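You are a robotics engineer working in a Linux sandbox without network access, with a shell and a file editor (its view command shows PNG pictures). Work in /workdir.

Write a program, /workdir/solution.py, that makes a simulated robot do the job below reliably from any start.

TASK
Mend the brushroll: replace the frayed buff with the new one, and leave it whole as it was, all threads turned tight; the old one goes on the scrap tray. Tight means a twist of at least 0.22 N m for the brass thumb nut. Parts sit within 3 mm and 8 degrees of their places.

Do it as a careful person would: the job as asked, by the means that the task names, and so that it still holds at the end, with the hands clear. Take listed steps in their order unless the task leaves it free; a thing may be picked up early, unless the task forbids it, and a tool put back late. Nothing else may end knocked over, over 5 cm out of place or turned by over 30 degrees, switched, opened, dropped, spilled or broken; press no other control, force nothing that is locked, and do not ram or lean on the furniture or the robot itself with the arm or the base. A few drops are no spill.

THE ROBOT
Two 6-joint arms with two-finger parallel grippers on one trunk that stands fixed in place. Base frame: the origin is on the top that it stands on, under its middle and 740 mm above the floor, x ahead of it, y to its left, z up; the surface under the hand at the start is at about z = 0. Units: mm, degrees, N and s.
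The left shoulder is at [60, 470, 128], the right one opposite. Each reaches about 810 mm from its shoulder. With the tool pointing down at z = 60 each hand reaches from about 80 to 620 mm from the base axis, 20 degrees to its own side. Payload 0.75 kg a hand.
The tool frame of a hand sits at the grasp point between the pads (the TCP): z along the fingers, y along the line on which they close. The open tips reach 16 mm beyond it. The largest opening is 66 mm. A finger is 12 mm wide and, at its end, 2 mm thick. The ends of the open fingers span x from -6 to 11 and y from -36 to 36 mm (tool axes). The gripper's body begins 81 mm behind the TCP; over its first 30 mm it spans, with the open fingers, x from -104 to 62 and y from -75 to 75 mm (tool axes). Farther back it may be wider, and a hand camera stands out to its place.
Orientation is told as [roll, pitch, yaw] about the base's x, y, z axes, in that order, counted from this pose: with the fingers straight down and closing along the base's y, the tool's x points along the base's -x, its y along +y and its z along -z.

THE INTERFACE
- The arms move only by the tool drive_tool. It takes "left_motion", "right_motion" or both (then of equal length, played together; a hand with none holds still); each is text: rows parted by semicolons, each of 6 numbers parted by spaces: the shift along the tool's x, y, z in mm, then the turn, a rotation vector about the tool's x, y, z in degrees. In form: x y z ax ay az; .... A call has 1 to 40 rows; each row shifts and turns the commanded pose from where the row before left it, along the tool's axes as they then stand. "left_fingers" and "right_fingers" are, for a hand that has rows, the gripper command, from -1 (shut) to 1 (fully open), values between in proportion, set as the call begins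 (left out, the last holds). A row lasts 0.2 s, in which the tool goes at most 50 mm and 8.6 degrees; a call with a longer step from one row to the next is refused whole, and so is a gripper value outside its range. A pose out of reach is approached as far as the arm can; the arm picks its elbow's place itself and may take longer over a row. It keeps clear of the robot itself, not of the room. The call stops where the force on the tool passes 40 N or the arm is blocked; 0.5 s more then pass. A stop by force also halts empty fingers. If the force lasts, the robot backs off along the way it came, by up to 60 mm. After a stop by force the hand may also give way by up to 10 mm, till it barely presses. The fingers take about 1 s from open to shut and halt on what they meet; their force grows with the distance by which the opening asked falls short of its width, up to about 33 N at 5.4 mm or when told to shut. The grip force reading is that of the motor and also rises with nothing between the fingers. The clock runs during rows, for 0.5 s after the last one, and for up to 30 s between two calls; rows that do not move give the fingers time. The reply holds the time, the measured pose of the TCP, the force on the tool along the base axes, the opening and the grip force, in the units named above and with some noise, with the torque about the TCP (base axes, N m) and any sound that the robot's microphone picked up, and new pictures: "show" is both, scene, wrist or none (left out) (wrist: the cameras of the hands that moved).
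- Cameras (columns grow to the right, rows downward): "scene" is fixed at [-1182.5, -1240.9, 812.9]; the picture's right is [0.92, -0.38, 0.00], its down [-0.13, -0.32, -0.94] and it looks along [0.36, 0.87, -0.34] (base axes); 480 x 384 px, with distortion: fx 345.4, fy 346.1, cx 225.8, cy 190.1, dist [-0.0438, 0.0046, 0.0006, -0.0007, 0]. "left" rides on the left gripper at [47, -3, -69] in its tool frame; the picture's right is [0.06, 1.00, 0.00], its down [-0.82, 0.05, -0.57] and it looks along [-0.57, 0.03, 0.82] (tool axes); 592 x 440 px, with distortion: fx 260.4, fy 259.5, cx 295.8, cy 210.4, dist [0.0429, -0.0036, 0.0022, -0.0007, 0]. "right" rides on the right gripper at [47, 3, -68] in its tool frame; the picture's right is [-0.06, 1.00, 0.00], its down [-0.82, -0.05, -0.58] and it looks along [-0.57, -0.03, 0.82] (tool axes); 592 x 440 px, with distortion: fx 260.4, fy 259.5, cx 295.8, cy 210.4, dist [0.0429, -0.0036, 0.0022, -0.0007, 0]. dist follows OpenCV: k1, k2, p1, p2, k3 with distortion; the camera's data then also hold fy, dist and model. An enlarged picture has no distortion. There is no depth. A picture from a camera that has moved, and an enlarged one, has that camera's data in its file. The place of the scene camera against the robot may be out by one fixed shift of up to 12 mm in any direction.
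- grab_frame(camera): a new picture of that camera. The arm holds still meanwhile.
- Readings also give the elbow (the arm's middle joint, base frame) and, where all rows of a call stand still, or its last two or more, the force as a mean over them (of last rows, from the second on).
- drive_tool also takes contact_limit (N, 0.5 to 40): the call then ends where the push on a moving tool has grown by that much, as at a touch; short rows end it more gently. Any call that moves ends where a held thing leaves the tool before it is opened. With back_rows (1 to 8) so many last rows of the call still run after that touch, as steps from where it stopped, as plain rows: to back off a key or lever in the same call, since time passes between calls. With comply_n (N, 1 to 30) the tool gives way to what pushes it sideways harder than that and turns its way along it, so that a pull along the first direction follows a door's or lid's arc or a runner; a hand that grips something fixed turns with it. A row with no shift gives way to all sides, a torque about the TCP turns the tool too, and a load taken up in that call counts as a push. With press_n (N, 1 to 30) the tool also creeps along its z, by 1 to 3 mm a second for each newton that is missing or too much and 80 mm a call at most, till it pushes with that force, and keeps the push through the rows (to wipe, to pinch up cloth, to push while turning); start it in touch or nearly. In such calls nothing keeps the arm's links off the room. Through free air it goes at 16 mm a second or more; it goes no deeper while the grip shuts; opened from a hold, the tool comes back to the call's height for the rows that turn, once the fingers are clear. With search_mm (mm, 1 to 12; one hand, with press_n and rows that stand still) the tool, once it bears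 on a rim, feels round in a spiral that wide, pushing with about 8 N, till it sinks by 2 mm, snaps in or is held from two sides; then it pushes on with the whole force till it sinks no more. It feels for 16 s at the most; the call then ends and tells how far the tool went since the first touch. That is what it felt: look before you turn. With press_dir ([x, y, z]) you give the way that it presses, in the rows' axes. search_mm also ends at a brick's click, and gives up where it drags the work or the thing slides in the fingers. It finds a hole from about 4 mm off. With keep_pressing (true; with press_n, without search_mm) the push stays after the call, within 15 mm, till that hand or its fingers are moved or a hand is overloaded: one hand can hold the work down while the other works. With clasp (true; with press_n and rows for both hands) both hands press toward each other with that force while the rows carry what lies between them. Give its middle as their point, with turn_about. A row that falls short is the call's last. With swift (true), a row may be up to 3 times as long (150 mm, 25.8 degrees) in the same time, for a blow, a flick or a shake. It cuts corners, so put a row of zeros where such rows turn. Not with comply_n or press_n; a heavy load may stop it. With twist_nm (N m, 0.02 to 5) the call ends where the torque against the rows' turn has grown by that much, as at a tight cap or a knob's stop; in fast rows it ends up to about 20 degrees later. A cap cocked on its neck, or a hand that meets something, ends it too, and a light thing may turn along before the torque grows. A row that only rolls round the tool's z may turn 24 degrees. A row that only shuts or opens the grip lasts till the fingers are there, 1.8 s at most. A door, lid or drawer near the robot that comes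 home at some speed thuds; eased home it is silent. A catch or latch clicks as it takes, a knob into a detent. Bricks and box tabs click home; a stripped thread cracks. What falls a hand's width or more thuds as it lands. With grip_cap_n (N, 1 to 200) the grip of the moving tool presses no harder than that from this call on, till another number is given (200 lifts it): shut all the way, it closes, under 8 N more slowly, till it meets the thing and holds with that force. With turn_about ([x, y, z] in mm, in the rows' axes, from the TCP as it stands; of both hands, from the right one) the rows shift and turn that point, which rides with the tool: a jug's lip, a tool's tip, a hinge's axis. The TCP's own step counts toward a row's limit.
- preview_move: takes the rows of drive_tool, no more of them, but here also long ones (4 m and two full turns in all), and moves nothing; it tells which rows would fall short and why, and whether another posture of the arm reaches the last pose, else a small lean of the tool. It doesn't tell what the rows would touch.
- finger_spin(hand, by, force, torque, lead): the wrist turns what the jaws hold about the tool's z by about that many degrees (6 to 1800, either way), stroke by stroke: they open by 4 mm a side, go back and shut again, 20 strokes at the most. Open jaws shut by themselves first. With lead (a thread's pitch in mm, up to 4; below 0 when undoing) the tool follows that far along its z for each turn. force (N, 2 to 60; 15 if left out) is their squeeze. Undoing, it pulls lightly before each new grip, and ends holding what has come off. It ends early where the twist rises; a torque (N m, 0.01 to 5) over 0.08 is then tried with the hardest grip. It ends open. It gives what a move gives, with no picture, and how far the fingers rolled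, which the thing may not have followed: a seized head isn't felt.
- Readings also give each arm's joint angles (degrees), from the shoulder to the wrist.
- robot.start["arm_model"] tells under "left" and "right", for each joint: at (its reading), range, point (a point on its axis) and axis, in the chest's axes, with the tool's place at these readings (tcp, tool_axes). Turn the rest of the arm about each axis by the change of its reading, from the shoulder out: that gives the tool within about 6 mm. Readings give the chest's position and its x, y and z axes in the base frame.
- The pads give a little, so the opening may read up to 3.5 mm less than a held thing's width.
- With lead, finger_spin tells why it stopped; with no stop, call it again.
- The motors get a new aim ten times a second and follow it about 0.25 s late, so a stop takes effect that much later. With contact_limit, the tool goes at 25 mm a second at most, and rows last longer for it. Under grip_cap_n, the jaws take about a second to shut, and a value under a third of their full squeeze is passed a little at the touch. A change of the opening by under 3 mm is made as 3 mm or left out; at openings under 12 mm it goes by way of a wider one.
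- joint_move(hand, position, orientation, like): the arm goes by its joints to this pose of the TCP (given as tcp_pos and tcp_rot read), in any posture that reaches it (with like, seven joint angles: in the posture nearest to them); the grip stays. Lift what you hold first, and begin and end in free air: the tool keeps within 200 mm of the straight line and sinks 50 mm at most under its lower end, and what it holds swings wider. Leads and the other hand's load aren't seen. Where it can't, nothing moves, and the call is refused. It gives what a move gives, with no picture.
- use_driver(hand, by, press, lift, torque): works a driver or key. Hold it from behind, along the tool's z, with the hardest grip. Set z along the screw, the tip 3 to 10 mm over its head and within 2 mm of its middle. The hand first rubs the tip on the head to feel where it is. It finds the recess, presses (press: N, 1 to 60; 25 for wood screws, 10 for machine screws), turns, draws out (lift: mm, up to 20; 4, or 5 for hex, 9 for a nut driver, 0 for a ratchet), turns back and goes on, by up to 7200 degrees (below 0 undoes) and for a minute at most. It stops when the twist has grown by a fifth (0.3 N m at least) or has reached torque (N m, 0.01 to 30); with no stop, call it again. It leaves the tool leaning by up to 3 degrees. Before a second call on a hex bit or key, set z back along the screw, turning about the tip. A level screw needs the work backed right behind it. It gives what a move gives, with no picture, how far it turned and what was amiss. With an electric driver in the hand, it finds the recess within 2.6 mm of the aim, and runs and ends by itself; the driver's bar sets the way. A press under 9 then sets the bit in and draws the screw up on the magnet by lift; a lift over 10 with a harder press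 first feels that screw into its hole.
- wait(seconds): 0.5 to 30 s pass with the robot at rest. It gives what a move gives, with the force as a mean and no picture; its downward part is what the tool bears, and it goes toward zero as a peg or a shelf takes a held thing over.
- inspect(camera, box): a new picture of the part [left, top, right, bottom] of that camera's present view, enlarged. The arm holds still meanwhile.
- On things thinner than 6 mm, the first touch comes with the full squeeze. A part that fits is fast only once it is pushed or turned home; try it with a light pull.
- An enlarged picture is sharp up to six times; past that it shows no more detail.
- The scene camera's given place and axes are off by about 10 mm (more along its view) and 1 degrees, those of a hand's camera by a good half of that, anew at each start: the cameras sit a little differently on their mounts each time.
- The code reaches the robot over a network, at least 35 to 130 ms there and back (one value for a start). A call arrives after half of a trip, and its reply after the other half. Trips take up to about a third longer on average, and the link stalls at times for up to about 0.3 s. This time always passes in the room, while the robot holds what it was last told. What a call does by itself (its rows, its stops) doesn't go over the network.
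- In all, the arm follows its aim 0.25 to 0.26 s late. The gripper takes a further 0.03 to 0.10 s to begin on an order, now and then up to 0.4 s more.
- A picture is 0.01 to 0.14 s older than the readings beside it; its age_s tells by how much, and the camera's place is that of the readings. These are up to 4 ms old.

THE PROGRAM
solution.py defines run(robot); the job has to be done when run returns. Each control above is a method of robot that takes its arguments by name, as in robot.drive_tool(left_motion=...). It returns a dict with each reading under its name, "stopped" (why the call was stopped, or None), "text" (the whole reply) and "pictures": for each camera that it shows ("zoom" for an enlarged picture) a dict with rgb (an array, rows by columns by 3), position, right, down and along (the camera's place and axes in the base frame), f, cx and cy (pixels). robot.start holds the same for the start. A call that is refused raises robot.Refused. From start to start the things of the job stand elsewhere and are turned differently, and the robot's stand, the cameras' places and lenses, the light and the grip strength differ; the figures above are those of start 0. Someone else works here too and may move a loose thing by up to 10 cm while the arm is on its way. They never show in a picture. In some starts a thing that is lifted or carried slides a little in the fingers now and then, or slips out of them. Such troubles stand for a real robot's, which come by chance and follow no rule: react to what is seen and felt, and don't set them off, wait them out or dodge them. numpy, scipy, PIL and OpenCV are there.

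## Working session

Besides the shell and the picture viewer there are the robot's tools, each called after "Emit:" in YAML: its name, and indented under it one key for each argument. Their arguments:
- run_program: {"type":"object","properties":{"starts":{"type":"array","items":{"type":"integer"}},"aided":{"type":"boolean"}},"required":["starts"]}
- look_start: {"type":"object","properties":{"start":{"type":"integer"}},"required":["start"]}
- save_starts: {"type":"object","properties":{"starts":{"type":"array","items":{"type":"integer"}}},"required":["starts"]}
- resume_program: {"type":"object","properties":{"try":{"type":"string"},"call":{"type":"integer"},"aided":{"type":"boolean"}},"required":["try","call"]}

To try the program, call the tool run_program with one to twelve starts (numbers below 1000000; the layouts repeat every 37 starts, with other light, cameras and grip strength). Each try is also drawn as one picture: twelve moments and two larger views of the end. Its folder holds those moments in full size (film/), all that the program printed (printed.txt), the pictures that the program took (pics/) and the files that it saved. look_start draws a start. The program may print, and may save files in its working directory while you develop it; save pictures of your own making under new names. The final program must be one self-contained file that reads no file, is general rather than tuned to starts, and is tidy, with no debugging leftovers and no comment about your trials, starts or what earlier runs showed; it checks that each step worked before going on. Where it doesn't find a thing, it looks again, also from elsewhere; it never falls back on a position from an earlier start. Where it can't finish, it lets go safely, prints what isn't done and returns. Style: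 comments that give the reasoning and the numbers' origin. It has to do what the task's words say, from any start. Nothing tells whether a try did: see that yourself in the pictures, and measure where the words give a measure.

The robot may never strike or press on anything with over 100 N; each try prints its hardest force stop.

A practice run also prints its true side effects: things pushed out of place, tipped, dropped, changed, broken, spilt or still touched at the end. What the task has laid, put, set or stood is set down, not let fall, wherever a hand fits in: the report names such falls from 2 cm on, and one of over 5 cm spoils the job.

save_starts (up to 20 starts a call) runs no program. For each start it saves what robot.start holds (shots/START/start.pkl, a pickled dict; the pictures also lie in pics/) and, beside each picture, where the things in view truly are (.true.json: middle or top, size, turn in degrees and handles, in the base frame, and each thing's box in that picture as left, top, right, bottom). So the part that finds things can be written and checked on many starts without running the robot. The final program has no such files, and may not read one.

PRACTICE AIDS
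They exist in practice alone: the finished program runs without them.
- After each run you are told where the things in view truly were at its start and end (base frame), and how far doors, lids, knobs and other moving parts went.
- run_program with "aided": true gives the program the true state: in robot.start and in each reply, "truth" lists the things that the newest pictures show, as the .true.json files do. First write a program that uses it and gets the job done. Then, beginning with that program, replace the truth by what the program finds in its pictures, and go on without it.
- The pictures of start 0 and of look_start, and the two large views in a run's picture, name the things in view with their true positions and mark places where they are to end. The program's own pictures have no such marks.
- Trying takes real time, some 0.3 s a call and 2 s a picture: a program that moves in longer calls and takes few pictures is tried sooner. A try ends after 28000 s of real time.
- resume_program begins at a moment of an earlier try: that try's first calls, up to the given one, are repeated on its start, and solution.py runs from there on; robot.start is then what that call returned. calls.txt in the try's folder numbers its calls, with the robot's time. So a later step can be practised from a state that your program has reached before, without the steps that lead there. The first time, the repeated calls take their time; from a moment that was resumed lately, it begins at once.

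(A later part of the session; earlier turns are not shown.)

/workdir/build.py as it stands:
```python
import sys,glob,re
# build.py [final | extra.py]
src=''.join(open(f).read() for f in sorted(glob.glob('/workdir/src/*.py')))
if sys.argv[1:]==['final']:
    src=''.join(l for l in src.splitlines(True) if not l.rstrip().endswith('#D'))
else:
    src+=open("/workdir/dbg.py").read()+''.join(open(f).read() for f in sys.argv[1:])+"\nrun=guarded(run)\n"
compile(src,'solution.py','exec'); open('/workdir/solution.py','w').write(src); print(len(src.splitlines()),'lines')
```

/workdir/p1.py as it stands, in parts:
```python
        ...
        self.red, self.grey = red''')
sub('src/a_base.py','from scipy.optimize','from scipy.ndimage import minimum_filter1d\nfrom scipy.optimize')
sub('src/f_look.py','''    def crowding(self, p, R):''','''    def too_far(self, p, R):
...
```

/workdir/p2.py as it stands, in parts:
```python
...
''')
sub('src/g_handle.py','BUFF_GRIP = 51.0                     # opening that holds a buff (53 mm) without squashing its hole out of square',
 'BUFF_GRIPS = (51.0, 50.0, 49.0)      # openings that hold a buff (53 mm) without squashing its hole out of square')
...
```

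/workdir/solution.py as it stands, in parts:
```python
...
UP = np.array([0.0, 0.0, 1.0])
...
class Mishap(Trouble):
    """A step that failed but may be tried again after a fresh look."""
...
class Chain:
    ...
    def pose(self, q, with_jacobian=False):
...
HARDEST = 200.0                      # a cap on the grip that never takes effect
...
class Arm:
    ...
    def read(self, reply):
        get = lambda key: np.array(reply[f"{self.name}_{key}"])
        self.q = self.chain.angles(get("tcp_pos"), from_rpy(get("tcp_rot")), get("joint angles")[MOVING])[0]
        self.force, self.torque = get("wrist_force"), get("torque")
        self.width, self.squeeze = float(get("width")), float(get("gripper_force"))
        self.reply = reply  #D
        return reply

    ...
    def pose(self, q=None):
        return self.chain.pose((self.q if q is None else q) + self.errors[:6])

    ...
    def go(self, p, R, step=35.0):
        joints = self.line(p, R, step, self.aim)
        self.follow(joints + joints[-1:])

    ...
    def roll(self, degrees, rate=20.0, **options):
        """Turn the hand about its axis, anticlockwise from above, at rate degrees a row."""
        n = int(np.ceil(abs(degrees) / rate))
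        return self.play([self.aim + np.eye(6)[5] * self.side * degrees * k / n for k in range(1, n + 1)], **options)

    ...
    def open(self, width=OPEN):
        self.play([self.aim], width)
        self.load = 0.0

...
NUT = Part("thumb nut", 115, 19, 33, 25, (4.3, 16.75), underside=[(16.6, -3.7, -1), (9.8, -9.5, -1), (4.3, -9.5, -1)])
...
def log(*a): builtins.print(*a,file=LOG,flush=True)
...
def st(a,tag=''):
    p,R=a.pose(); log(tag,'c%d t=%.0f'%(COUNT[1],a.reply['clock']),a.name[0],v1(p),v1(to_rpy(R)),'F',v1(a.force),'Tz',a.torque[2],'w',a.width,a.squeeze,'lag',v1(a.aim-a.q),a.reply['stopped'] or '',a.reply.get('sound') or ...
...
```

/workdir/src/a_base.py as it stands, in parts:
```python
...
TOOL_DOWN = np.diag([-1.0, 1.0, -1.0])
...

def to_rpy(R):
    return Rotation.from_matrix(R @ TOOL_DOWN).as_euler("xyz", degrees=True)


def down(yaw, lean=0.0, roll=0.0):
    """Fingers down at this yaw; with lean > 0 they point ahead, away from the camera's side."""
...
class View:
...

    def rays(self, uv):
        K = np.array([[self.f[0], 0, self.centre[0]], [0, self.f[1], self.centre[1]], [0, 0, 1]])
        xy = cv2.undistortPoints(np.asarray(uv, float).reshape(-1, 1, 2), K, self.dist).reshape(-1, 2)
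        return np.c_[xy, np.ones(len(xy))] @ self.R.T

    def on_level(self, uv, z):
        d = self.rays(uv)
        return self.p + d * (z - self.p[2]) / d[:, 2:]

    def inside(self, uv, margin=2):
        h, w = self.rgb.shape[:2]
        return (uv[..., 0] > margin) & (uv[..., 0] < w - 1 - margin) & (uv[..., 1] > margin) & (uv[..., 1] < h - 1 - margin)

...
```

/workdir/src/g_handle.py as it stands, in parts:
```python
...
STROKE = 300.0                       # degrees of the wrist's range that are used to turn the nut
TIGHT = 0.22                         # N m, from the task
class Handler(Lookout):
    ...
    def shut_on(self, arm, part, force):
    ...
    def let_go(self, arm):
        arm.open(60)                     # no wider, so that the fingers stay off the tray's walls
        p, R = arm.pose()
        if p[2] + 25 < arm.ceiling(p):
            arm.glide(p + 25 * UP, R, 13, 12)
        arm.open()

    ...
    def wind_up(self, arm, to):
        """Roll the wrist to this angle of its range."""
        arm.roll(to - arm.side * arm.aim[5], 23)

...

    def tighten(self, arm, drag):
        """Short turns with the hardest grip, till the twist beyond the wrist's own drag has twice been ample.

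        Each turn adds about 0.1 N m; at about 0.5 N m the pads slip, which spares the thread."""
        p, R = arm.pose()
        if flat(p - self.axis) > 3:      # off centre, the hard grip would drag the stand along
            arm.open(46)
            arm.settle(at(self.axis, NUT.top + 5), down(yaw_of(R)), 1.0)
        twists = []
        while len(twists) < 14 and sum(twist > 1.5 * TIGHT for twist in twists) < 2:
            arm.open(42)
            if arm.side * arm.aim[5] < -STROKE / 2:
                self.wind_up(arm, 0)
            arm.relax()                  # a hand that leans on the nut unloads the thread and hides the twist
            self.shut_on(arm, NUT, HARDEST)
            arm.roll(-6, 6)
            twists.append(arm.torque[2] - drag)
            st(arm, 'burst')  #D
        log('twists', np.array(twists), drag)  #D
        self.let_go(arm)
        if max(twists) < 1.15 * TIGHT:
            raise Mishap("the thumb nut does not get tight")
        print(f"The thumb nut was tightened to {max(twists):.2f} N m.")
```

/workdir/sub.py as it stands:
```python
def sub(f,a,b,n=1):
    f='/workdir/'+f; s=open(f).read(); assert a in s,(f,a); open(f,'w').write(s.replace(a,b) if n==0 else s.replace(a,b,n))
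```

```bash
cd /workdir && for s in 047_start143 040_start24 040_start20; do echo == $s; n=$(grep -n 'nut on' runs/$s/log.txt | tail -1 | cut -d: -f1); head -$n runs/$s/log.txt | grep -e 'TRUE brushroll' -e 'SEE tip' -e settled| tail -3 | cut -c1-170; tail -n +$n runs/$s/log.txt | grep -e 'TRUE brushroll' -e 'run down' -e STOPPED -e 'nut on' -e glide | awk '!/TRUE/{if(t)print t; t=""; print} /TRUE/{t=$0}' | head -16| cut -c1-150; done
```

```text
== 047_start143
  settled 0 [ 0.48 -0.8  -0.65] [  0.02   0.22 -60.08] [-0.38 -0.57 -0.62 -0.18 -0.21 -0.62  0.18  0.07  0.6   0.23  0.24 -0.62]
  SEE tip v271 spindle's tip [224.6 183.7 130.0] n [ 0. -0.  1.] share 1.00 score 0.97 y0 side 19.3
  settled 0 [-0.26  0.29  0.18] [  0.12  -0.68 -60.07] [-0.4  -0.57 -0.62 -0.17 -0.08 -0.65  0.18  0.24  0.45  0.23  0.24 -0.62]
nut on, short 2.2 c1303 t=3128 l [224.2 184.8 145.4] [0.3 -0.6 -60.2] F [0.2 -0.6 7.7] Tz -0.06 w 32.2 23.4 lag [-0.2 0.4 0.7 0.3 -0.5 -0.4]  
   glide c1307 t=3133 l [225.4 184.2 141.8] [0.3 0.7 150.5] F [-0.9 -0.8 1.2] Tz 0.04 w 46.2 0.2 lag [-0.0 0.3 0.4 0.0 0.2 -0.6]  
   glide c1308 t=3134 l [225.3 184.3 138.0] [0.1 0.3 150.3] F [0.4 0.3 0.8] Tz 0.07 w 46.2 0.0 lag [0.1 0.1 0.4 0.0 0.0 -0.3]  
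run down c1311 t=3147 l [223.1 185.0 136.2] [-0.1 -0.1 150.8] F [0.7 0.6 4.0] Tz 0.1 w 32.5 17.7 lag [-0.2 0.0 0.2 -0.0 -0.1 -1.0]  
run down c1315 t=3162 l [222.7 185.0 134.6] [-0.3 -0.4 150.9] F [-0.9 -0.1 -1.2] Tz 0.08 w 32.5 17.5 lag [-0.3 -0.3 0.2 -0.0 -0.2 -1.2]  
run down c1319 t=3176 l [223.5 184.4 133.7] [-0.0 -0.2 150.8] F [0.8 -2.7 -1.5] Tz 0.1 w 32.5 17.4 lag [-0.1 -0.3 0.0 -0.2 0.3 -0.9]  
      TRUE brushroll stand [222.0, 183.0, 65.0] -72.0 0
run down c1323 t=3192 l [220.9 184.9 133.4] [-0.3 -0.5 150.5] F [-1.6 -1.7 0.5] Tz 0.08 w 32.5 17.0 lag [-0.5 -0.3 -0.1 -0.1 -0.0 -1.0]  
      TRUE brushroll stand [222.0, 184.0, 65.0] -73.0 0
run down c1327 t=3207 l [221.3 184.9 132.7] [-0.2 -0.5 150.5] F [-1.0 -0.1 -0.7] Tz 0.05 w 32.5 17.7 lag [-0.4 -0.3 -0.2 -0.1 0.2 -0.9]  
      TRUE brushroll stand [220.0, 184.0, 65.0] -74.0 0
run down c1331 t=3222 l [218.6 185.1 132.6] [-0.2 -1.0 150.3] F [-2.3 0.7 0.2] Tz 0.1 w 32.5 17.9 lag [-0.6 -0.3 -0.2 -0.4 -0.2 -0.8]  
      TRUE brushroll stand [220.0, 184.0, 65.0] -75.0 0
STOPPED c1335 t=3235 l [218.8 183.1 132.9] [-0.6 -0.3 -126.9] F [-0.4 0.7 0.1] Tz -0.21 w 32.5 18.4 lag [0.0 0.0 0.0 0.0 0.0 0.0] stopped in row 23 (l
   glide c1361 t=3261 l [222.6 183.5 148.5] [0.1 -0.8 -155.8] F [-0.3 -0.4 -2.3] Tz 0.01 w 59.8 0.1 lag [-0.0 -0.9 -0.3 -0.2 0.1 -0.4]  
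   glide c1362 t=3262 l [222.0 184.5 160.8] [0.1 -0.8 -156.0] F [-0.8 -0.6 -2.6] Tz -0.02 w 59.8 0.2 lag [-0.0 -0.9 -0.4 -0.2 0.2 -0.2]  
== 040_start24
  settled 1 [ 0.28 -0.21  0.93] [ -0.13  -0.22 -74.89] [-0.15 -1.56 -0.29  0.2   0.07 -0.17  0.32 -0.08  0.11  0.55 -0.06  0.21]
  SEE tip v150 spindle's tip [267.3 154.7 130.0] n [-0.  0.  1.] share 1.00 score 0.97 y0 side -22.7
  settled 1 [ 0.21 -0.03  1.04] [ -0.13   0.18 -56.77] [-0.2  -0.91 -1.27  0.07  0.54 -0.15  0.26  0.3  -0.3   0.38  0.74  0.05]
nut on, short 2.8 c784 t=1390 l [267.1 155.1 141.6] [-0.1 0.3 -56.8] F [-1.5 2.0 8.4] Tz -0.03 w 32.2 24.9 lag [0.1 0.2 0.5 0.3 -0.5 0.1]  
   glide c788 t=1395 l [267.9 154.5 139.6] [0.2 0.3 152.2] F [1.5 -1.4 1.5] Tz -0.04 w 46.3 0.1 lag [0.1 -0.3 -0.2 0.3 0.5 -0.0]  
run down c791 t=1408 l [266.3 155.1 137.1] [0.2 -0.0 152.4] F [0.4 -3.4 -0.4] Tz 0.09 w 32.5 18.3 lag [-0.0 -0.3 -0.6 0.1 0.7 -0.4]  
      TRUE brushroll stand [262.0, 157.0, 65.0] -112.0 0
run down c795 t=1422 l [264.8 154.9 136.5] [0.0 -0.4 152.3] F [0.6 -0.8 -0.2] Tz 0.06 w 32.5 18.7 lag [-0.2 -0.5 -0.6 0.1 0.4 -0.5]  
run down c799 t=1435 l [264.9 155.1 135.8] [0.1 -0.4 152.4] F [0.4 -0.5 0.8] Tz 0.1 w 32.5 17.9 lag [-0.2 -0.5 -0.7 0.0 0.6 -0.5]  
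      TRUE brushroll stand [261.0, 157.0, 65.0] -113.0 0
run down c803 t=1449 l [264.3 155.0 135.3] [0.1 -0.5 152.4] F [-1.3 -0.9 -0.5] Tz 0.08 w 32.5 18.0 lag [-0.2 -0.5 -0.8 -0.0 0.6 -0.5]  
      TRUE brushroll stand [259.0, 156.0, 65.0] -115.0 0
run down c807 t=1463 l [261.8 154.7 134.7] [0.1 -0.8 152.2] F [-1.9 0.1 -0.7] Tz 0.11 w 32.5 18.7 lag [-0.5 -0.5 -0.9 -0.2 0.5 -0.5]  
run down c811 t=1478 l [262.2 154.7 134.6] [0.0 -0.8 152.1] F [-1.6 -1.7 -1.3] Tz 0.1 w 32.5 18.4 lag [-0.5 -0.6 -0.8 -0.1 0.5 -0.5]  
      TRUE brushroll stand [259.0, 157.0, 65.0] -115.0 0
STOPPED c815 t=1489 l [263.5 154.5 135.4] [-0.4 -0.3 -128.7] F [-0.2 0.1 -0.4] Tz -0.27 w 32.5 18.6 lag [0.0 0.0 0.0 0.0 0.0 0.0] stopped in row 23 (l
      TRUE brushroll stand [258.0, 157.0, 65.0] -116.0 0
   glide c885 t=1564 l [266.8 155.7 148.9] [-0.0 -0.2 149.3] F [-0.7 0.0 -2.1] Tz -0.03 w 60.1 0.1 lag [-0.1 -0.8 -0.6 -0.2 0.3 -0.8]  
   glide c886 t=1565 l [267.2 155.1 162.6] [-0.1 -0.2 149.2] F [0.5 -0.3 -1.7] Tz -0.02 w 60.1 0.1 lag [-0.1 -0.8 -0.4 -0.2 0.0 -0.7]  
== 040_start20
  settled 1 [ 0.15  0.84 -0.19] [-0.15  0.01 68.78] [-0.66 -0.66 -0.39 -0.22 -0.01  0.23  0.03  0.22  0.54 -0.02  0.1   1.04]
  SEE tip v085 spindle's tip [191.3 -8.0 130.0] n [0. 0. 1.] share 1.00 score 0.89 y0 side -13.5
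  settled 3 [-0.33  0.45  0.22] [-0.42 -0.27 74.24] [-0.9  -1.2  -0.67 -0.15  0.22  0.04 -0.16  0.25  0.18  0.14  0.18  0.47]
nut on, short 2.6 c540 t=1061 r [191.2 -8.7 142.5] [-0.5 -0.5 74.3] F [0.7 -0.4 8.0] Tz -0.03 w 32.3 21.9 lag [-0.6 0.6 0.1 0.0 0.3 0.4]  
   glide c544 t=1066 r [191.2 -7.4 139.9] [0.9 0.2 -75.3] F [1.1 2.9 1.4] Tz 0.01 w 46.3 0.0 lag [-0.6 -0.5 0.4 0.0 0.2 0.2]  
run down c547 t=1079 r [191.9 -9.8 136.9] [0.7 -0.2 -75.4] F [0.6 0.6 -0.2] Tz 0.07 w 32.3 19.0 lag [-0.4 -0.4 -0.3 0.1 0.3 0.7]  
      TRUE brushroll stand [194.0, -8.0, 65.0] -14.0 0
run down c551 t=1092 r [191.9 -8.9 136.7] [0.8 -0.1 -75.3] F [0.0 0.4 -1.9] Tz 0.06 w 32.3 19.2 lag [-0.5 -0.5 -0.2 0.1 0.5 0.8]  
run down c555 t=1106 r [191.7 -9.1 136.1] [0.8 -0.1 -75.3] F [0.4 1.1 -1.5] Tz 0.09 w 32.3 19.0 lag [-0.5 -0.5 -0.4 0.1 0.6 0.7]  
run down c559 t=1119 r [191.9 -8.9 136.1] [0.8 -0.2 -75.4] F [0.0 0.4 -1.2] Tz 0.09 w 32.3 19.0 lag [-0.5 -0.6 -0.2 0.1 0.5 0.6]  
run down c563 t=1132 r [192.1 -9.3 135.8] [0.7 -0.2 -75.4] F [0.0 1.5 0.4] Tz 0.06 w 32.3 18.8 lag [-0.4 -0.6 -0.3 0.1 0.5 0.7]  
      TRUE brushroll stand [196.0, -10.0, 65.0] -16.0 0
run down c567 t=1145 r [194.1 -12.2 135.7] [0.4 -0.7 -75.6] F [-0.6 -2.9 -0.6] Tz 0.12 w 32.5 18.8 lag [-0.1 -0.5 -0.4 0.1 -0.1 0.8]  
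STOPPED c571 t=1157 r [194.3 -10.1 135.9] [-0.2 -1.1 10.8] F [-0.5 -0.7 0.4] Tz -0.17 w 32.3 18.4 lag [0.0 0.0 0.0 0.0 0.0 0.0] stopped in row 22 (rig
   glide c629 t=1214 r [192.7 -9.7 146.8] [-0.3 -0.7 -72.2] F [-0.4 0.1 -2.1] Tz 0.0 w 60.2 0.2 lag [0.0 -0.9 -0.5 0.1 0.2 0.4]  
   glide c630 t=1215 r [192.6 -10.1 159.0] [-0.3 -0.7 -72.2] F [-0.3 1.1 -1.4] Tz 0.05 w 60.2 0.2 lag [0.0 -0.8 -0.8 0.1 0.3 0.3]  
```

```bash
cd /workdir && python - <<'E'
s=open('src/g_handle.py').read()
s=s[:s.index('    def tighten')]+'''    def tighten(self, arm, drag):
        """Short turns with the hardest grip, till the twist beyond the wrist's own drag has twice been ample.

        Each turn adds about 0.1 N m; at about 0.5 N m the pads slip, which spares the thread."""
        twists = []
        while len(twists) < 14 and sum(twist > 1.5 * TIGHT for twist in twists) < 2:
            if arm.side * arm.aim[5] < -STROKE / 2:
                arm.open(46)
                self.wind_up(arm, 0)
            self.shut_on(arm, NUT, HARDEST)
            arm.roll(-6, 6)
            twists.append(arm.torque[2] - drag)
            leaning = arm.force[2] > 2
            st(arm, 'burst')  #D
            arm.open(40)
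            if leaning:                  # a push on the nut unloads the thread and hides the twist
                p, R = arm.pose(arm.aim)
                arm.go(p + UP, R)
        log('twists', np.array(twists), drag)  #D
        self.let_go(arm)
        if max(twists) < 1.15 * TIGHT:
            raise Mishap("the thumb nut does not get tight")
        print(f"The thumb nut was tightened to {max(twists):.2f} N m.")
'''
open('src/g_handle.py','w').write(s)
E
python build.py final && grep -n -e '#D' -e 'log(' -e ' st(' -e 'lf(' -e 'time\.' solution.py; awk 'length>135' solution.py | wc -l
python - <<'E'
import ast,builtins
src=open('/workdir/solution.py').read(); t=ast.parse(src)
defs=set(); uses=set(); attrs=set(); meths=set()
for n in ast.walk(t):
    if isinstance(n,ast.Name): (uses if isinstance(n.ctx,ast.Load) else defs).add(n.id)
    elif isinstance(n,(ast.FunctionDef,ast.ClassDef)): defs.add(n.name)
    elif isinstance(n,ast.arg): defs.add(n.arg)
    elif isinstance(n,ast.alias): defs.add(n.asname or n.name)
    elif isinstance(n,ast.ExceptHandler) and n.name: defs.add(n.name)
    elif isinstance(n,ast.Attribute): attrs.add(n.attr)
print('undefined',uses-defs-set(dir(builtins))); print('unused',defs-uses-attrs)
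E
```

```text
1515 lines
214:    g = np.log(rgb.astype(np.float32) + 6)
235:    level = np.log(top.astype(np.float32).mean(-1) + 5)
764:                layer[seen] = np.log((top[seen] + 6.0) / (np.median(top[wood], 0) + 6.0))
0
undefined set()
unused {'run', 'on_level', '_', '__init__', 'to_rpy'}
```

```bash
cd /workdir && python - <<'E'
from sub import sub
t='''def to_rpy(R):
    return Rotation.from_matrix(R @ TOOL_DOWN).as_euler("xyz", degrees=True)


'''
sub('src/a_base.py',t,'')
open('dbg.py','a').write(t)
sub('src/a_base.py','''    def on_level(self, uv, z):
        d = self.rays(uv)
        return self.p + d * (z - self.p[2]) / d[:, 2:]

''','')
E
grep -n '\.rays(' src/*.py
```

```text
(no output)
```

```bash
cd /workdir && python - <<'E'
s=open('src/a_base.py').read()
a=s.index('    def rays(self, uv):'); b=s.index('    def inside(')
open('src/a_base.py','w').write(s[:a]+s[b:])
E
python build.py final && cp solution.py final_1.py && python -c "import solution"
```

```text
1502 lines
```

Emit:
run_program:
  starts: [200,201,202,203,204,205,206,207,208,209,210,211]

```text
start 200: the program ran to its end; ended at 728 s after 471 calls; force stops 0; side effects: none; picture: runs/048_start200/film.png
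truly, at the start (base frame, mm): brushroll stand middle [266.0, 76.0, 65.0], turned -82.0 degrees; black bristle ring middle [266.0, 76.0, 40.0], turned -82.0 degrees; black bristle ring middle [266.0, 76.0, 58.0], turned -82.0 degrees; buff middle [282.0, 196.0, 9.0], turned -50.0 degrees; tan bristle ring middle [266.0, 76.0, 94.0], turned -82.0 degrees; clamping flange middle [266.0, 76.0, 109.0], turned -82.0 degrees; brass thumb nut middle [266.0, 76.0, 124.0], turned -82.0 degrees; frayed buff middle [266.0, 76.0, 76.0], turned -82.0 degrees; scrap tray middle [211.0, -130.0, 12.0], turned 4.0 degrees; brushroll leaflet middle [505.0, 137.0, 133.0], turned -83.0 degrees; moose cut-out middle [209.0, 413.0, 41.0], turned -90.0 degrees; forest cut-out middle [379.0, 436.0, 58.0], turned -90.0 degrees; fir cut-out middle [294.0, 466.0, 59.0], turned -90.0 degrees; gift box leaflet middle [549.0, -309.0, 133.0], turned 90.0 degrees
truly, at the end (base frame, mm): brushroll stand middle [265.0, 76.0, 65.0], turned -83.0 degrees; black bristle ring middle [265.0, 76.0, 40.0], turned -83.0 degrees; black bristle ring middle [265.0, 76.0, 58.0], turned -83.0 degrees; buff middle [265.0, 77.0, 76.0], turned -172.0 degrees; tan bristle ring middle [266.0, 77.0, 94.0], turned -83.0 degrees; clamping flange middle [266.0, 77.0, 109.0], turned -83.0 degrees; brass thumb nut middle [265.0, 76.0, 124.0], turned -71.0 degrees; frayed buff middle [210.0, -129.0, 13.0], turned -127.0 degrees; scrap tray middle [211.0, -130.0, 12.0], turned 4.0 degrees; moose cut-out middle [209.0, 413.0, 41.0], turned -90.0 degrees; fir cut-out middle [294.0, 466.0, 59.0], turned -90.0 degrees; forest cut-out middle [379.0, 436.0, 58.0], turned -90.0 degrees; shortbread middle [353.0, -464.0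, 10.0], turned -5.0 degrees; slotted scene base middle [264.0, 636.0, 15.0], turned -90.0 degrees; gift box leaflet middle [549.0, -309.0, 133.0], turned 90.0 degrees; brushroll leaflet middle [505.0, 137.0, 133.0], turned -83.0 degrees
Looking again: the hand felt its load go.
The thumb nut was tightened to 0.47 N m.
The brushroll has its new buff, the nut is tight, and the frayed buff is on the scrap tray.

start 201: the program ran to its end; ended at 691 s after 440 calls; force stops 0; side effects: none; picture: runs/048_start201/film.png
truly, at the start (base frame, mm): brushroll stand middle [210.0, -32.0, 65.0], turned -46.0 degrees; black bristle ring middle [210.0, -32.0, 40.0], turned -46.0 degrees; black bristle ring middle [210.0, -32.0, 58.0], turned -46.0 degrees; buff middle [221.0, 132.0, 9.0], turned -51.0 degrees; tan bristle ring middle [210.0, -32.0, 94.0], turned -46.0 degrees; clamping flange middle [210.0, -32.0, 109.0], turned -46.0 degrees; brass thumb nut middle [210.0, -32.0, 124.0], turned -46.0 degrees; frayed buff middle [210.0, -32.0, 76.0], turned -46.0 degrees; scrap tray middle [346.0, -268.0, 12.0], turned -88.0 degrees; brushroll leaflet middle [505.0, 76.0, 133.0], turned -94.0 degrees; gift box leaflet middle [542.0, -372.0, 133.0], turned 85.0 degrees; shortbread middle [333.0, -509.0, 10.0], turned -10.0 degrees; moose cut-out middle [267.0, 377.0, 41.0], turned -95.0 degrees; forest cut-out middle [438.0, 385.0, 58.0], turned -95.0 degrees
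truly, at the end (base frame, mm): brushroll stand middle [211.0, -33.0, 65.0], turned -46.0 degrees; black bristle ring middle [211.0, -33.0, 40.0], turned -46.0 degrees; black bristle ring middle [211.0, -33.0, 58.0], turned -46.0 degrees; buff middle [211.0, -33.0, 76.0], turned -48.0 degrees; tan bristle ring middle [211.0, -33.0, 94.0], turned -47.0 degrees; clamping flange middle [211.0, -33.0, 109.0], turned -47.0 degrees; brass thumb nut middle [211.0, -33.0, 124.0], turned -44.0 degrees; frayed buff middle [351.0, -269.0, 13.0], turned -12.0 degrees; scrap tray middle [346.0, -268.0, 12.0], turned -88.0 degrees; moose cut-out middle [267.0, 377.0, 41.0], turned -95.0 degrees; fir cut-out middle [356.0, 422.0, 59.0], turned -95.0 degrees; shortbread middle [333.0, -509.0, 10.0], turned -10.0 degrees; forest cut-out middle [438.0, 385.0, 58.0], turned -95.0 degrees; slotted scene base middle [341.0, 594.0, 15.0], turned -95.0 degrees; gift box leaflet middle [542.0, -372.0, 133.0], turned 85.0 degrees; flameless candle middle [468.0, 553.0, 23.0], turned -95.0 degrees
The thumb nut was tightened to 0.45 N m.
The brushroll has its new buff, the nut is tight, and the frayed buff is on the scrap tray.

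start 202: the program ran to its end; ended at 948 s after 597 calls; force stops 0; side effects: none; picture: runs/048_start202/film.png
truly, at the start (base frame, mm): brushroll stand middle [165.0, -13.0, 65.0], turned -89.0 degrees; black bristle ring middle [165.0, -13.0, 40.0], turned -89.0 degrees; black bristle ring middle [165.0, -13.0, 58.0], turned -89.0 degrees; tan bristle ring middle [165.0, -13.0, 94.0], turned -89.0 degrees; clamping flange middle [165.0, -13.0, 109.0], turned -89.0 degrees; brass thumb nut middle [165.0, -13.0, 124.0], turned -89.0 degrees; frayed buff middle [165.0, -13.0, 76.0], turned -89.0 degrees; scrap tray middle [256.0, -266.0, 12.0], turned -179.0 degrees; forest cut-out middle [381.0, 366.0, 58.0], turned -89.0 degrees; fir cut-out middle [295.0, 394.0, 59.0], turned -89.0 degrees; forest scene leaflet middle [545.0, 570.0, 133.0], turned -89.0 degrees; flameless candle middle [392.0, 536.0, 23.0], turned -89.0 degrees; slotted scene base middle [261.0, 563.0, 15.0], turned -89.0 degrees; gift box leaflet middle [567.0, -375.0, 133.0], turned 91.0 degrees; shortbread middle [374.0, -535.0, 10.0], turned -4.0 degrees; brushroll leaflet middle [541.0, 96.0, 133.0], turned -87.0 degrees
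truly, at the end (base frame, mm): brushroll stand middle [166.0, -14.0, 65.0], turned -90.0 degrees; black bristle ring middle [166.0, -14.0, 40.0], turned -91.0 degrees; black bristle ring middle [165.0, -14.0, 58.0], turned -91.0 degrees; buff middle [166.0, -14.0, 76.0], turned -179.0 degrees; tan bristle ring middle [166.0, -14.0, 94.0], turned -90.0 degrees; clamping flange middle [166.0, -14.0, 109.0], turned -89.0 degrees; brass thumb nut middle [166.0, -14.0, 124.0], turned -110.0 degrees; frayed buff middle [258.0, -267.0, 13.0], turned -116.0 degrees; scrap tray middle [259.0, -267.0, 12.0], turned -179.0 degrees; fir cut-out middle [295.0, 394.0, 59.0], turned -89.0 degrees; forest cut-out middle [381.0, 366.0, 58.0], turned -89.0 degrees; slotted scene base middle [261.0, 563.0, 15.0], turned -89.0 degrees; shortbread middle [374.0, -535.0, 10.0], turned -4.0 degrees; flameless candle middle [392.0, 536.0, 23.0], turned -89.0 degrees; gift box leaflet middle [567.0, -375.0, 133.0], turned 91.0 degrees; forest scene leaflet middle [545.0, 570.0, 133.0], turned -89.0 degrees
Looking again: the thumb nut is not between the fingers.
Looking again: the hand felt its load go.
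Looking again: the new buff sits badly in the hand.
The thumb nut was tightened to 0.40 N m.
The brushroll has its new buff, the nut is tight, and the frayed buff is on the scrap tray.

start 203: the program ran to its end; ended at 1485 s after 1126 calls; force stops 0; side effects: none; picture: runs/048_start203/film.png
truly, at the start (base frame, mm): brushroll stand middle [312.0, -8.0, 65.0], turned -90.0 degrees; black bristle ring middle [312.0, -8.0, 40.0], turned -90.0 degrees; black bristle ring middle [312.0, -8.0, 58.0], turned -90.0 degrees; buff middle [232.0, 113.0, 9.0], turned -45.0 degrees; tan bristle ring middle [312.0, -8.0, 94.0], turned -90.0 degrees; clamping flange middle [312.0, -8.0, 109.0], turned -90.0 degrees; brass thumb nut middle [312.0, -8.0, 124.0], turned -90.0 degrees; frayed buff middle [312.0, -8.0, 76.0], turned -90.0 degrees; scrap tray middle [220.0, -248.0, 12.0], turned -177.0 degrees; brushroll leaflet middle [505.0, 70.0, 133.0], turned -88.0 degrees; moose cut-out middle [211.0, 339.0, 41.0], turned -89.0 degrees; forest cut-out middle [381.0, 365.0, 58.0], turned -89.0 degrees; fir cut-out middle [295.0, 393.0, 59.0], turned -89.0 degrees; gift box leaflet middle [569.0, -375.0, 133.0], turned 91.0 degrees
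truly, at the end (base frame, mm): brushroll stand middle [312.0, -8.0, 65.0], turned -90.0 degrees; black bristle ring middle [313.0, -8.0, 40.0], turned -90.0 degrees; black bristle ring middle [313.0, -8.0, 58.0], turned -90.0 degrees; buff middle [313.0, -8.0, 76.0], turned 0.0 degrees; tan bristle ring middle [313.0, -8.0, 94.0], turned 0.0 degrees; clamping flange middle [312.0, -8.0, 109.0], turned -92.0 degrees; brass thumb nut middle [312.0, -8.0, 124.0], turned -53.0 degrees; frayed buff middle [223.0, -247.0, 13.0], turned -126.0 degrees; scrap tray middle [223.0, -249.0, 12.0], turned -177.0 degrees; moose cut-out middle [211.0, 339.0, 41.0], turned -89.0 degrees; forest cut-out middle [381.0, 365.0, 58.0], turned -89.0 degrees; slotted scene base middle [261.0, 562.0, 15.0], turned -89.0 degrees; shortbread middle [377.0, -535.0, 10.0], turned -3.0 degrees; gift box leaflet middle [569.0, -375.0, 133.0], turned 91.0 degrees; forest scene leaflet middle [544.0, 570.0, 133.0], turned -89.0 degrees
Looking again: the flange is not between the fingers.
Looking again: the flange is not between the fingers.
Looking again: the frayed buff sits badly in the hand.
The thumb nut was tightened to 0.46 N m.
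The brushroll has its new buff, the nut is tight, and the frayed buff is on the scrap tray.

start 204: the program ran to its end; ended at 736 s after 463 calls; force stops 0; side effects: none; picture: runs/048_start204/film.png
truly, at the start (base frame, mm): brushroll stand middle [246.0, 60.0, 65.0], turned -101.0 degrees; black bristle ring middle [246.0, 60.0, 40.0], turned -101.0 degrees; black bristle ring middle [246.0, 60.0, 58.0], turned -101.0 degrees; buff middle [341.0, 218.0, 9.0], turned -78.0 degrees; tan bristle ring middle [246.0, 60.0, 94.0], turned -101.0 degrees; clamping flange middle [246.0, 60.0, 109.0], turned -101.0 degrees; brass thumb nut middle [246.0, 60.0, 124.0], turned -101.0 degrees; frayed buff middle [246.0, 60.0, 76.0], turned -101.0 degrees; scrap tray middle [185.0, -244.0, 12.0], turned -128.0 degrees; brushroll leaflet middle [545.0, 180.0, 133.0], turned -92.0 degrees; gift box leaflet middle [533.0, -302.0, 133.0], turned 90.0 degrees; forest cut-out middle [369.0, 444.0, 58.0], turned -90.0 degrees; moose cut-out middle [199.0, 423.0, 41.0], turned -90.0 degrees; fir cut-out middle [284.0, 475.0, 59.0], turned -90.0 degrees; shortbread middle [335.0, -456.0, 10.0], turned -5.0 degrees; green gift box right front ear middle [668.0, -74.0, 2.0], turned to -0.0 degrees (shut 90.0, open 0.0)
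truly, at the end (base frame, mm): brushroll stand middle [246.0, 60.0, 65.0], turned -101.0 degrees; black bristle ring middle [247.0, 60.0, 40.0], turned -101.0 degrees; black bristle ring middle [247.0, 60.0, 58.0], turned -101.0 degrees; buff middle [247.0, 60.0, 76.0], turned -101.0 degrees; tan bristle ring middle [247.0, 60.0, 94.0], turned -101.0 degrees; clamping flange middle [246.0, 60.0, 109.0], turned -101.0 degrees; brass thumb nut middle [246.0, 60.0, 124.0], turned -102.0 degrees; frayed buff middle [186.0, -244.0, 13.0], turned -66.0 degrees; scrap tray middle [185.0, -244.0, 12.0], turned -128.0 degrees; moose cut-out middle [199.0, 423.0, 41.0], turned -90.0 degrees; fir cut-out middle [284.0, 475.0, 59.0], turned -90.0 degrees; forest cut-out middle [369.0, 444.0, 58.0], turned -90.0 degrees; shortbread middle [335.0, -456.0, 10.0], turned -5.0 degrees; gift box leaflet middle [533.0, -302.0, 133.0], turned 90.0 degrees; slotted scene base middle [255.0, 645.0, 15.0], turned -90.0 degrees; brushroll leaflet middle [545.0, 180.0, 133.0], turned -92.0 degrees
truly, parts that move: green gift box right front ear turns from 90 (shut) to 0 (open) degrees: -0 at the start, -0 to -0 on the way, -0 at the end
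The thumb nut was tightened to 0.54 N m.
The brushroll has its new buff, the nut is tight, and the frayed buff is on the scrap tray.

start 205: the program ran to its end; ended at 1645 s after 893 calls; force stops 0; side effects: none; picture: runs/048_start205/film.png
truly, at the start (base frame, mm): brushroll stand middle [194.0, -34.0, 65.0], turned -16.0 degrees; black bristle ring middle [194.0, -34.0, 40.0], turned -16.0 degrees; black bristle ring middle [194.0, -34.0, 58.0], turned -16.0 degrees; buff middle [202.0, 27.0, 10.0], turned -40.0 degrees; tan bristle ring middle [194.0, -34.0, 94.0], turned -16.0 degrees; clamping flange middle [194.0, -34.0, 109.0], turned -16.0 degrees; frayed buff middle [194.0, -34.0, 76.0], turned -16.0 degrees; scrap tray middle [303.0, -287.0, 12.0], turned 128.0 degrees; gift box leaflet middle [568.0, -374.0, 133.0], turned 88.0 degrees; shortbread middle [367.0, -524.0, 10.0], turned -6.0 degrees; brushroll leaflet middle [549.0, 108.0, 133.0], turned -86.0 degrees; moose cut-out middle [247.0, 357.0, 41.0], turned -92.0 degrees; green gift box right side middle [704.0, -251.0, 2.0], turned to 0.0 degrees (shut 90.0, open 0.0); forest cut-out middle [418.0, 375.0, 58.0], turned -92.0 degrees; fir cut-out middle [334.0, 408.0, 59.0], turned -92.0 degrees
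truly, at the end (base frame, mm): brushroll stand middle [198.0, -20.0, 65.0], turned -24.0 degrees; black bristle ring middle [198.0, -20.0, 40.0], turned -24.0 degrees; black bristle ring middle [198.0, -20.0, 58.0], turned -24.0 degrees; buff middle [198.0, -20.0, 76.0], turned -113.0 degrees; tan bristle ring middle [198.0, -20.0, 94.0], turned -23.0 degrees; clamping flange middle [198.0, -20.0, 109.0], turned -22.0 degrees; brass thumb nut middle [198.0, -20.0, 124.0], turned -22.0 degrees; frayed buff middle [305.0, -284.0, 13.0], turned -55.0 degrees; scrap tray middle [303.0, -287.0, 12.0], turned 128.0 degrees; moose cut-out middle [247.0, 357.0, 41.0], turned -92.0 degrees; fir cut-out middle [334.0, 408.0, 59.0], turned -92.0 degrees; forest cut-out middle [418.0, 375.0, 58.0], turned -92.0 degrees; shortbread middle [367.0, -524.0, 10.0], turned -6.0 degrees; slotted scene base middle [308.0, 578.0, 15.0], turned -92.0 degrees; flameless candle middle [437.0, 545.0, 23.0], turned -92.0 degrees; gift box leaflet middle [568.0, -374.0, 133.0], turned 88.0 degrees
truly, parts that move: green gift box right side turns from 90 (shut) to 0 (open) degrees: 0 at the start, 0 to 0 on the way, 0 at the end
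Looking again: the new buff does not go down the spindle.
Looking again: the new buff does not come off.
Looking again: the new buff does not come off.
Looking again: the hand felt its load go.
Looking again: the new buff sits badly in the hand.
Looking again: the hand felt its load go.
Looking again: the new buff does not come off.
Looking again: the new buff does not come off.
Looking again: the new buff does not come off.
Looking again: the new buff does not come off.
Looking again: the thumb nut does not go on the stud.
The thumb nut was tightened to 0.53 N m.
The brushroll has its new buff, the nut is tight, and the frayed buff is on the scrap tray.

start 206: the program ran to its end; ended at 882 s after 537 calls; force stops 0; side effects: none; picture: runs/048_start206/film.png
truly, at the start (base frame, mm): brushroll stand middle [285.0, -109.0, 65.0], turned -54.0 degrees; black bristle ring middle [285.0, -109.0, 40.0], turned -54.0 degrees; black bristle ring middle [285.0, -109.0, 58.0], turned -54.0 degrees; buff middle [311.0, 25.0, 9.0], turned -74.0 degrees; tan bristle ring middle [285.0, -109.0, 94.0], turned -54.0 degrees; clamping flange middle [285.0, -109.0, 109.0], turned -54.0 degrees; frayed buff middle [285.0, -109.0, 76.0], turned -54.0 degrees; scrap tray middle [276.0, -346.0, 12.0], turned -131.0 degrees; fir cut-out middle [331.0, 377.0, 59.0], turned -93.0 degrees; forest cut-out middle [415.0, 342.0, 58.0], turned -93.0 degrees; flameless candle middle [439.0, 510.0, 23.0], turned -93.0 degrees; forest scene leaflet middle [595.0, 531.0, 133.0], turned -93.0 degrees; slotted scene base middle [311.0, 548.0, 15.0], turned -93.0 degrees; gift box leaflet middle [540.0, -412.0, 133.0], turned 87.0 degrees; shortbread middle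 [335.0, -555.0, 10.0], turned -8.0 degrees
truly, at the end (base frame, mm): brushroll stand middle [288.0, -109.0, 65.0], turned -52.0 degrees; black bristle ring middle [288.0, -109.0, 40.0], turned -52.0 degrees; black bristle ring middle [288.0, -109.0, 58.0], turned -52.0 degrees; buff middle [288.0, -109.0, 76.0], turned -51.0 degrees; tan bristle ring middle [288.0, -109.0, 94.0], turned -52.0 degrees; clamping flange middle [288.0, -109.0, 109.0], turned -52.0 degrees; brass thumb nut middle [288.0, -109.0, 124.0], turned -137.0 degrees; frayed buff middle [277.0, -348.0, 13.0], turned -80.0 degrees; scrap tray middle [276.0, -346.0, 12.0], turned -131.0 degrees; fir cut-out middle [331.0, 377.0, 59.0], turned -93.0 degrees; forest cut-out middle [415.0, 342.0, 58.0], turned -93.0 degrees; slotted scene base middle [311.0, 548.0, 15.0], turned -93.0 degrees; shortbread middle [335.0, -555.0, 10.0], turned -8.0 degrees; gift box leaflet middle [540.0, -412.0, 133.0], turned 87.0 degrees; forest scene leaflet middle [595.0, 531.0, 133.0], turned -93.0 degrees
Looking again: the hand felt its load go.
Looking again: the hand felt its load go.
The thumb nut was tightened to 0.55 N m.
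The brushroll has its new buff, the nut is tight, and the frayed buff is on the scrap tray.

start 207: the program ran to its end; ended at 2945 s after 1214 calls; force stops 0; side effects: none; picture: runs/048_start207/film.png
truly, at the start (base frame, mm): brushroll stand middle [251.0, 100.0, 67.0], turned -93.0 degrees; black bristle ring middle [250.0, 100.0, 42.0], turned -93.0 degrees; black bristle ring middle [251.0, 100.0, 60.0], turned -93.0 degrees; tan bristle ring middle [252.0, 100.0, 96.0], turned -93.0 degrees; clamping flange middle [252.0, 99.0, 111.0], turned -93.0 degrees; brass thumb nut middle [252.0, 99.0, 126.0], turned -93.0 degrees; frayed buff middle [251.0, 100.0, 78.0], turned -93.0 degrees; scrap tray middle [240.0, -256.0, 12.0], turned -41.0 degrees; brushroll leaflet middle [506.0, 110.0, 133.0], turned -98.0 degrees; moose cut-out middle [237.0, 398.0, 41.0], turned -96.0 degrees; forest cut-out middle [408.0, 401.0, 58.0], turned -96.0 degrees; fir cut-out middle [327.0, 440.0, 59.0], turned -96.0 degrees; gift box leaflet middle [492.0, -359.0, 133.0], turned 84.0 degrees
truly, at the end (base frame, mm): brushroll stand middle [177.0, 88.0, 65.0], turned -24.0 degrees; black bristle ring middle [177.0, 88.0, 40.0], turned -21.0 degrees; black bristle ring middle [177.0, 88.0, 58.0], turned -21.0 degrees; buff middle [178.0, 88.0, 76.0], turned -113.0 degrees; tan bristle ring middle [178.0, 88.0, 94.0], turned -24.0 degrees; clamping flange middle [178.0, 89.0, 109.0], turned -25.0 degrees; brass thumb nut middle [177.0, 88.0, 124.0], turned -71.0 degrees; frayed buff middle [243.0, -256.0, 13.0], turned -59.0 degrees; scrap tray middle [240.0, -256.0, 12.0], turned -41.0 degrees; moose cut-out middle [237.0, 398.0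, 41.0], turned -96.0 degrees; fir cut-out middle [327.0, 440.0, 59.0], turned -96.0 degrees; forest cut-out middle [408.0, 401.0, 58.0], turned -96.0 degrees; shortbread middle [280.0, -490.0, 10.0], turned -11.0 degrees; gift box leaflet middle [492.0, -359.0, 133.0], turned 84.0 degrees; slotted scene base middle [317.0, 613.0, 15.0], turned -96.0 degrees; flameless candle middle [442.0, 568.0, 23.0], turned -96.0 degrees
Looking again: the hand felt its load go.
Looking again: the frayed buff sits badly in the hand.
Looking again: the hand felt its load go.
Looking again: the flange sits badly in the hand.
The thumb nut was tightened to 0.46 N m.
The brushroll has its new buff, the nut is tight, and the frayed buff is on the scrap tray.

start 208: the program ran to its end; ended at 1285 s after 681 calls; force stops 0; side effects: none; picture: runs/048_start208/film.png
truly, at the start (base frame, mm): brushroll stand middle [244.0, 73.0, 67.0], turned -74.0 degrees; black bristle ring middle [244.0, 74.0, 42.0], turned -74.0 degrees; black bristle ring middle [244.0, 73.0, 60.0], turned -74.0 degrees; buff middle [238.0, 149.0, 11.0], turned -84.0 degrees; tan bristle ring middle [245.0, 73.0, 96.0], turned -74.0 degrees; clamping flange middle [245.0, 72.0, 111.0], turned -74.0 degrees; brass thumb nut middle [245.0, 72.0, 126.0], turned -74.0 degrees; frayed buff middle [245.0, 73.0, 78.0], turned -74.0 degrees; scrap tray middle [241.0, -175.0, 12.0], turned -18.0 degrees; brushroll leaflet middle [532.0, 123.0, 133.0], turned -87.0 degrees; forest cut-out middle [364.0, 394.0, 58.0], turned -93.0 degrees; moose cut-out middle [193.0, 381.0, 41.0], turned -93.0 degrees; fir cut-out middle [281.0, 429.0, 59.0], turned -93.0 degrees; gift box leaflet middle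 [496.0, -358.0, 133.0], turned 87.0 degrees
truly, at the end (base frame, mm): brushroll stand middle [233.0, 90.0, 65.0], turned -70.0 degrees; black bristle ring middle [233.0, 90.0, 40.0], turned -70.0 degrees; black bristle ring middle [233.0, 90.0, 58.0], turned -70.0 degrees; buff middle [234.0, 90.0, 76.0], turned 111.0 degrees; tan bristle ring middle [233.0, 90.0, 94.0], turned -70.0 degrees; clamping flange middle [233.0, 90.0, 109.0], turned -70.0 degrees; brass thumb nut middle [233.0, 90.0, 124.0], turned -80.0 degrees; frayed buff middle [243.0, -175.0, 13.0], turned -33.0 degrees; scrap tray middle [241.0, -175.0, 12.0], turned -18.0 degrees; fir cut-out middle [281.0, 429.0, 59.0], turned -93.0 degrees; moose cut-out middle [193.0, 381.0, 41.0], turned -93.0 degrees; forest cut-out middle [364.0, 394.0, 58.0], turned -93.0 degrees; shortbread middle [292.0, -503.0, 10.0], turned -8.0 degrees; gift box leaflet middle [496.0, -358.0, 133.0], turned 87.0 degrees; slotted scene base middle [259.0, 600.0, 15.0], turned -93.0 degrees; forest scene leaflet middle [543.0, 586.0, 133.0], turned -93.0 degrees
Looking again: the tan ring has been moved.
The thumb nut was tightened to 0.51 N m.
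The brushroll has its new buff, the nut is tight, and the frayed buff is on the scrap tray.

start 209: the program ran to its end; ended at 1223 s after 630 calls; force stops 0; side effects: none; picture: runs/048_start209/film.png
truly, at the start (base frame, mm): brushroll stand middle [268.0, 149.0, 65.0], turned -114.0 degrees; black bristle ring middle [268.0, 149.0, 40.0], turned -114.0 degrees; black bristle ring middle [268.0, 149.0, 58.0], turned -114.0 degrees; buff middle [267.0, 219.0, 11.0], turned -91.0 degrees; tan bristle ring middle [268.0, 149.0, 94.0], turned -114.0 degrees; clamping flange middle [268.0, 149.0, 109.0], turned -114.0 degrees; brass thumb nut middle [268.0, 149.0, 124.0], turned -114.0 degrees; frayed buff middle [268.0, 149.0, 76.0], turned -114.0 degrees; scrap tray middle [357.0, -235.0, 12.0], turned 55.0 degrees; brushroll leaflet middle [533.0, 169.0, 133.0], turned -90.0 degrees; moose cut-out middle [192.0, 418.0, 41.0], turned -86.0 degrees; forest cut-out middle [360.0, 453.0, 58.0], turned -86.0 degrees; fir cut-out middle [273.0, 477.0, 59.0], turned -86.0 degrees; gift box leaflet middle [584.0, -277.0, 133.0], turned 94.0 degrees
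truly, at the end (base frame, mm): brushroll stand middle [258.0, 166.0, 65.0], turned -112.0 degrees; black bristle ring middle [258.0, 166.0, 40.0], turned -113.0 degrees; black bristle ring middle [258.0, 166.0, 58.0], turned -113.0 degrees; buff middle [258.0, 166.0, 76.0], turned 156.0 degrees; tan bristle ring middle [258.0, 166.0, 94.0], turned -113.0 degrees; clamping flange middle [258.0, 166.0, 109.0], turned -112.0 degrees; brass thumb nut middle [258.0, 166.0, 124.0], turned -97.0 degrees; frayed buff middle [360.0, -238.0, 13.0], turned 167.0 degrees; scrap tray middle [357.0, -235.0, 12.0], turned 55.0 degrees; moose cut-out middle [192.0, 418.0, 41.0], turned -86.0 degrees; fir cut-out middle [273.0, 477.0, 59.0], turned -86.0 degrees; forest cut-out middle [360.0, 453.0, 58.0], turned -86.0 degrees; shortbread middle [399.0, -446.0, 10.0], turned -1.0 degrees; slotted scene base middle [230.0, 644.0, 15.0], turned -86.0 degrees; flameless candle middle [362.0, 624.0, 23.0], turned -86.0 degrees; brushroll leaflet middle [533.0, 169.0, 133.0], turned -90.0 degrees
Looking again: the hand felt its load go.
Looking again: the hand felt its load go.
Looking again: the hand felt its load go.
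Looking again: the hand felt its load go.
Looking again: the hand felt its load go.
Looking again: the tan ring has been moved.
The thumb nut was tightened to 0.51 N m.
The brushroll has its new buff, the nut is tight, and the frayed buff is on the scrap tray.

start 210: the program ran to its end; ended at 912 s after 545 calls; force stops 0; side effects: none; picture: runs/048_start210/film.png
truly, at the start (base frame, mm): brushroll stand middle [188.0, -37.0, 65.0], turned -99.0 degrees; black bristle ring middle [188.0, -37.0, 40.0], turned -99.0 degrees; black bristle ring middle [188.0, -37.0, 58.0], turned -99.0 degrees; buff middle [226.0, 80.0, 9.0], turned -58.0 degrees; tan bristle ring middle [188.0, -37.0, 94.0], turned -99.0 degrees; clamping flange middle [188.0, -37.0, 109.0], turned -99.0 degrees; brass thumb nut middle [188.0, -37.0, 124.0], turned -99.0 degrees; frayed buff middle [188.0, -37.0, 76.0], turned -99.0 degrees; scrap tray middle [86.0, -196.0, 12.0], turned -40.0 degrees; fir cut-out middle [328.0, 354.0, 59.0], turned -95.0 degrees; flameless candle middle [440.0, 484.0, 23.0], turned -95.0 degrees; forest scene leaflet middle [596.0, 500.0, 133.0], turned -95.0 degrees; forest cut-out middle [410.0, 316.0, 58.0], turned -95.0 degrees; slotted scene base middle [313.0, 526.0, 15.0], turned -95.0 degrees; gift box leaflet middle [510.0, -441.0, 133.0], turned 85.0 degrees; shortbread middle [300.0, -578.0, 10.0], turned -10.0 degrees
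truly, at the end (base frame, mm): brushroll stand middle [188.0, -37.0, 65.0], turned -99.0 degrees; black bristle ring middle [187.0, -37.0, 40.0], turned -99.0 degrees; black bristle ring middle [187.0, -37.0, 58.0], turned -99.0 degrees; buff middle [188.0, -37.0, 76.0], turned -98.0 degrees; tan bristle ring middle [188.0, -37.0, 94.0], turned -98.0 degrees; clamping flange middle [187.0, -37.0, 109.0], turned -99.0 degrees; brass thumb nut middle [188.0, -37.0, 124.0], turned -58.0 degrees; frayed buff middle [86.0, -196.0, 13.0], turned -88.0 degrees; scrap tray middle [86.0, -196.0, 12.0], turned -40.0 degrees; moose cut-out middle [238.0, 309.0, 41.0], turned -95.0 degrees; fir cut-out middle [328.0, 354.0, 59.0], turned -95.0 degrees; forest cut-out middle [410.0, 316.0, 58.0], turned -95.0 degrees; slotted scene base middle [313.0, 526.0, 15.0], turned -95.0 degrees; shortbread middle [300.0, -578.0, 10.0], turned -10.0 degrees; gift box leaflet middle [510.0, -441.0, 133.0], turned 85.0 degrees; flameless candle middle [440.0, 484.0, 23.0], turned -95.0 degrees
Looking again: the thumb nut is not between the fingers.
Looking again: the new buff has been moved.
Looking again: the hand felt its load go.
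Looking again: the hand felt its load go.
The thumb nut was tightened to 0.51 N m.
The brushroll has its new buff, the nut is tight, and the frayed buff is on the scrap tray.

start 211: the program ran to its end; ended at 3181 s after 1313 calls; force stops 0; side effects: none; picture: runs/048_start211/film.png
truly, at the start (base frame, mm): brushroll stand middle [321.0, 9.0, 66.0], turned -99.0 degrees; black bristle ring middle [321.0, 9.0, 41.0], turned -99.0 degrees; black bristle ring middle [321.0, 9.0, 59.0], turned -99.0 degrees; tan bristle ring middle [321.0, 9.0, 95.0], turned -99.0 degrees; clamping flange middle [321.0, 9.0, 110.0], turned -99.0 degrees; brass thumb nut middle [321.0, 8.0, 125.0], turned -99.0 degrees; frayed buff middle [321.0, 9.0, 77.0], turned -99.0 degrees; scrap tray middle [216.0, -197.0, 12.0], turned 151.0 degrees; brushroll leaflet middle [554.0, 185.0, 133.0], turned -86.0 degrees; gift box leaflet middle [552.0, -294.0, 133.0], turned 90.0 degrees; shortbread middle [357.0, -450.0, 10.0], turned -4.0 degrees; forest cut-out middle [377.0, 450.0, 58.0], turned -90.0 degrees; moose cut-out middle [207.0, 426.0, 41.0], turned -90.0 degrees
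truly, at the end (base frame, mm): brushroll stand middle [317.0, 12.0, 65.0], turned -101.0 degrees; black bristle ring middle [317.0, 11.0, 40.0], turned -102.0 degrees; black bristle ring middle [317.0, 12.0, 58.0], turned -102.0 degrees; buff middle [317.0, 12.0, 76.0], turned 168.0 degrees; tan bristle ring middle [317.0, 12.0, 94.0], turned -102.0 degrees; clamping flange middle [317.0, 11.0, 109.0], turned -102.0 degrees; brass thumb nut middle [317.0, 12.0, 124.0], turned -168.0 degrees; frayed buff middle [221.0, -199.0, 13.0], turned -138.0 degrees; scrap tray middle [216.0, -197.0, 12.0], turned 151.0 degrees; moose cut-out middle [207.0, 426.0, 41.0], turned -90.0 degrees; fir cut-out middle [291.0, 479.0, 59.0], turned -90.0 degrees; forest cut-out middle [377.0, 450.0, 58.0], turned -90.0 degrees; shortbread middle [357.0, -450.0, 10.0], turned -4.0 degrees; slotted scene base middle [260.0, 649.0, 15.0], turned -90.0 degrees; flameless candle middle [390.0, 620.0, 23.0], turned -90.0 degrees; gift box leaflet middle [552.0, -294.0, 133.0], turned 90.0 degrees
truly, parts that move: green gift box right front ear turns from 90 (shut) to 0 (open) degrees: -0 at the start, -0 to -0 on the way, -0 at the end
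Looking again: the tan ring has been moved.
Looking again: the thumb nut does not get tight.
The thumb nut was tightened to 0.53 N m.
The brushroll has its new buff, the nut is tight, and the frayed buff is on the scrap tray.
```

View /workdir/runs/048_start205/film.png

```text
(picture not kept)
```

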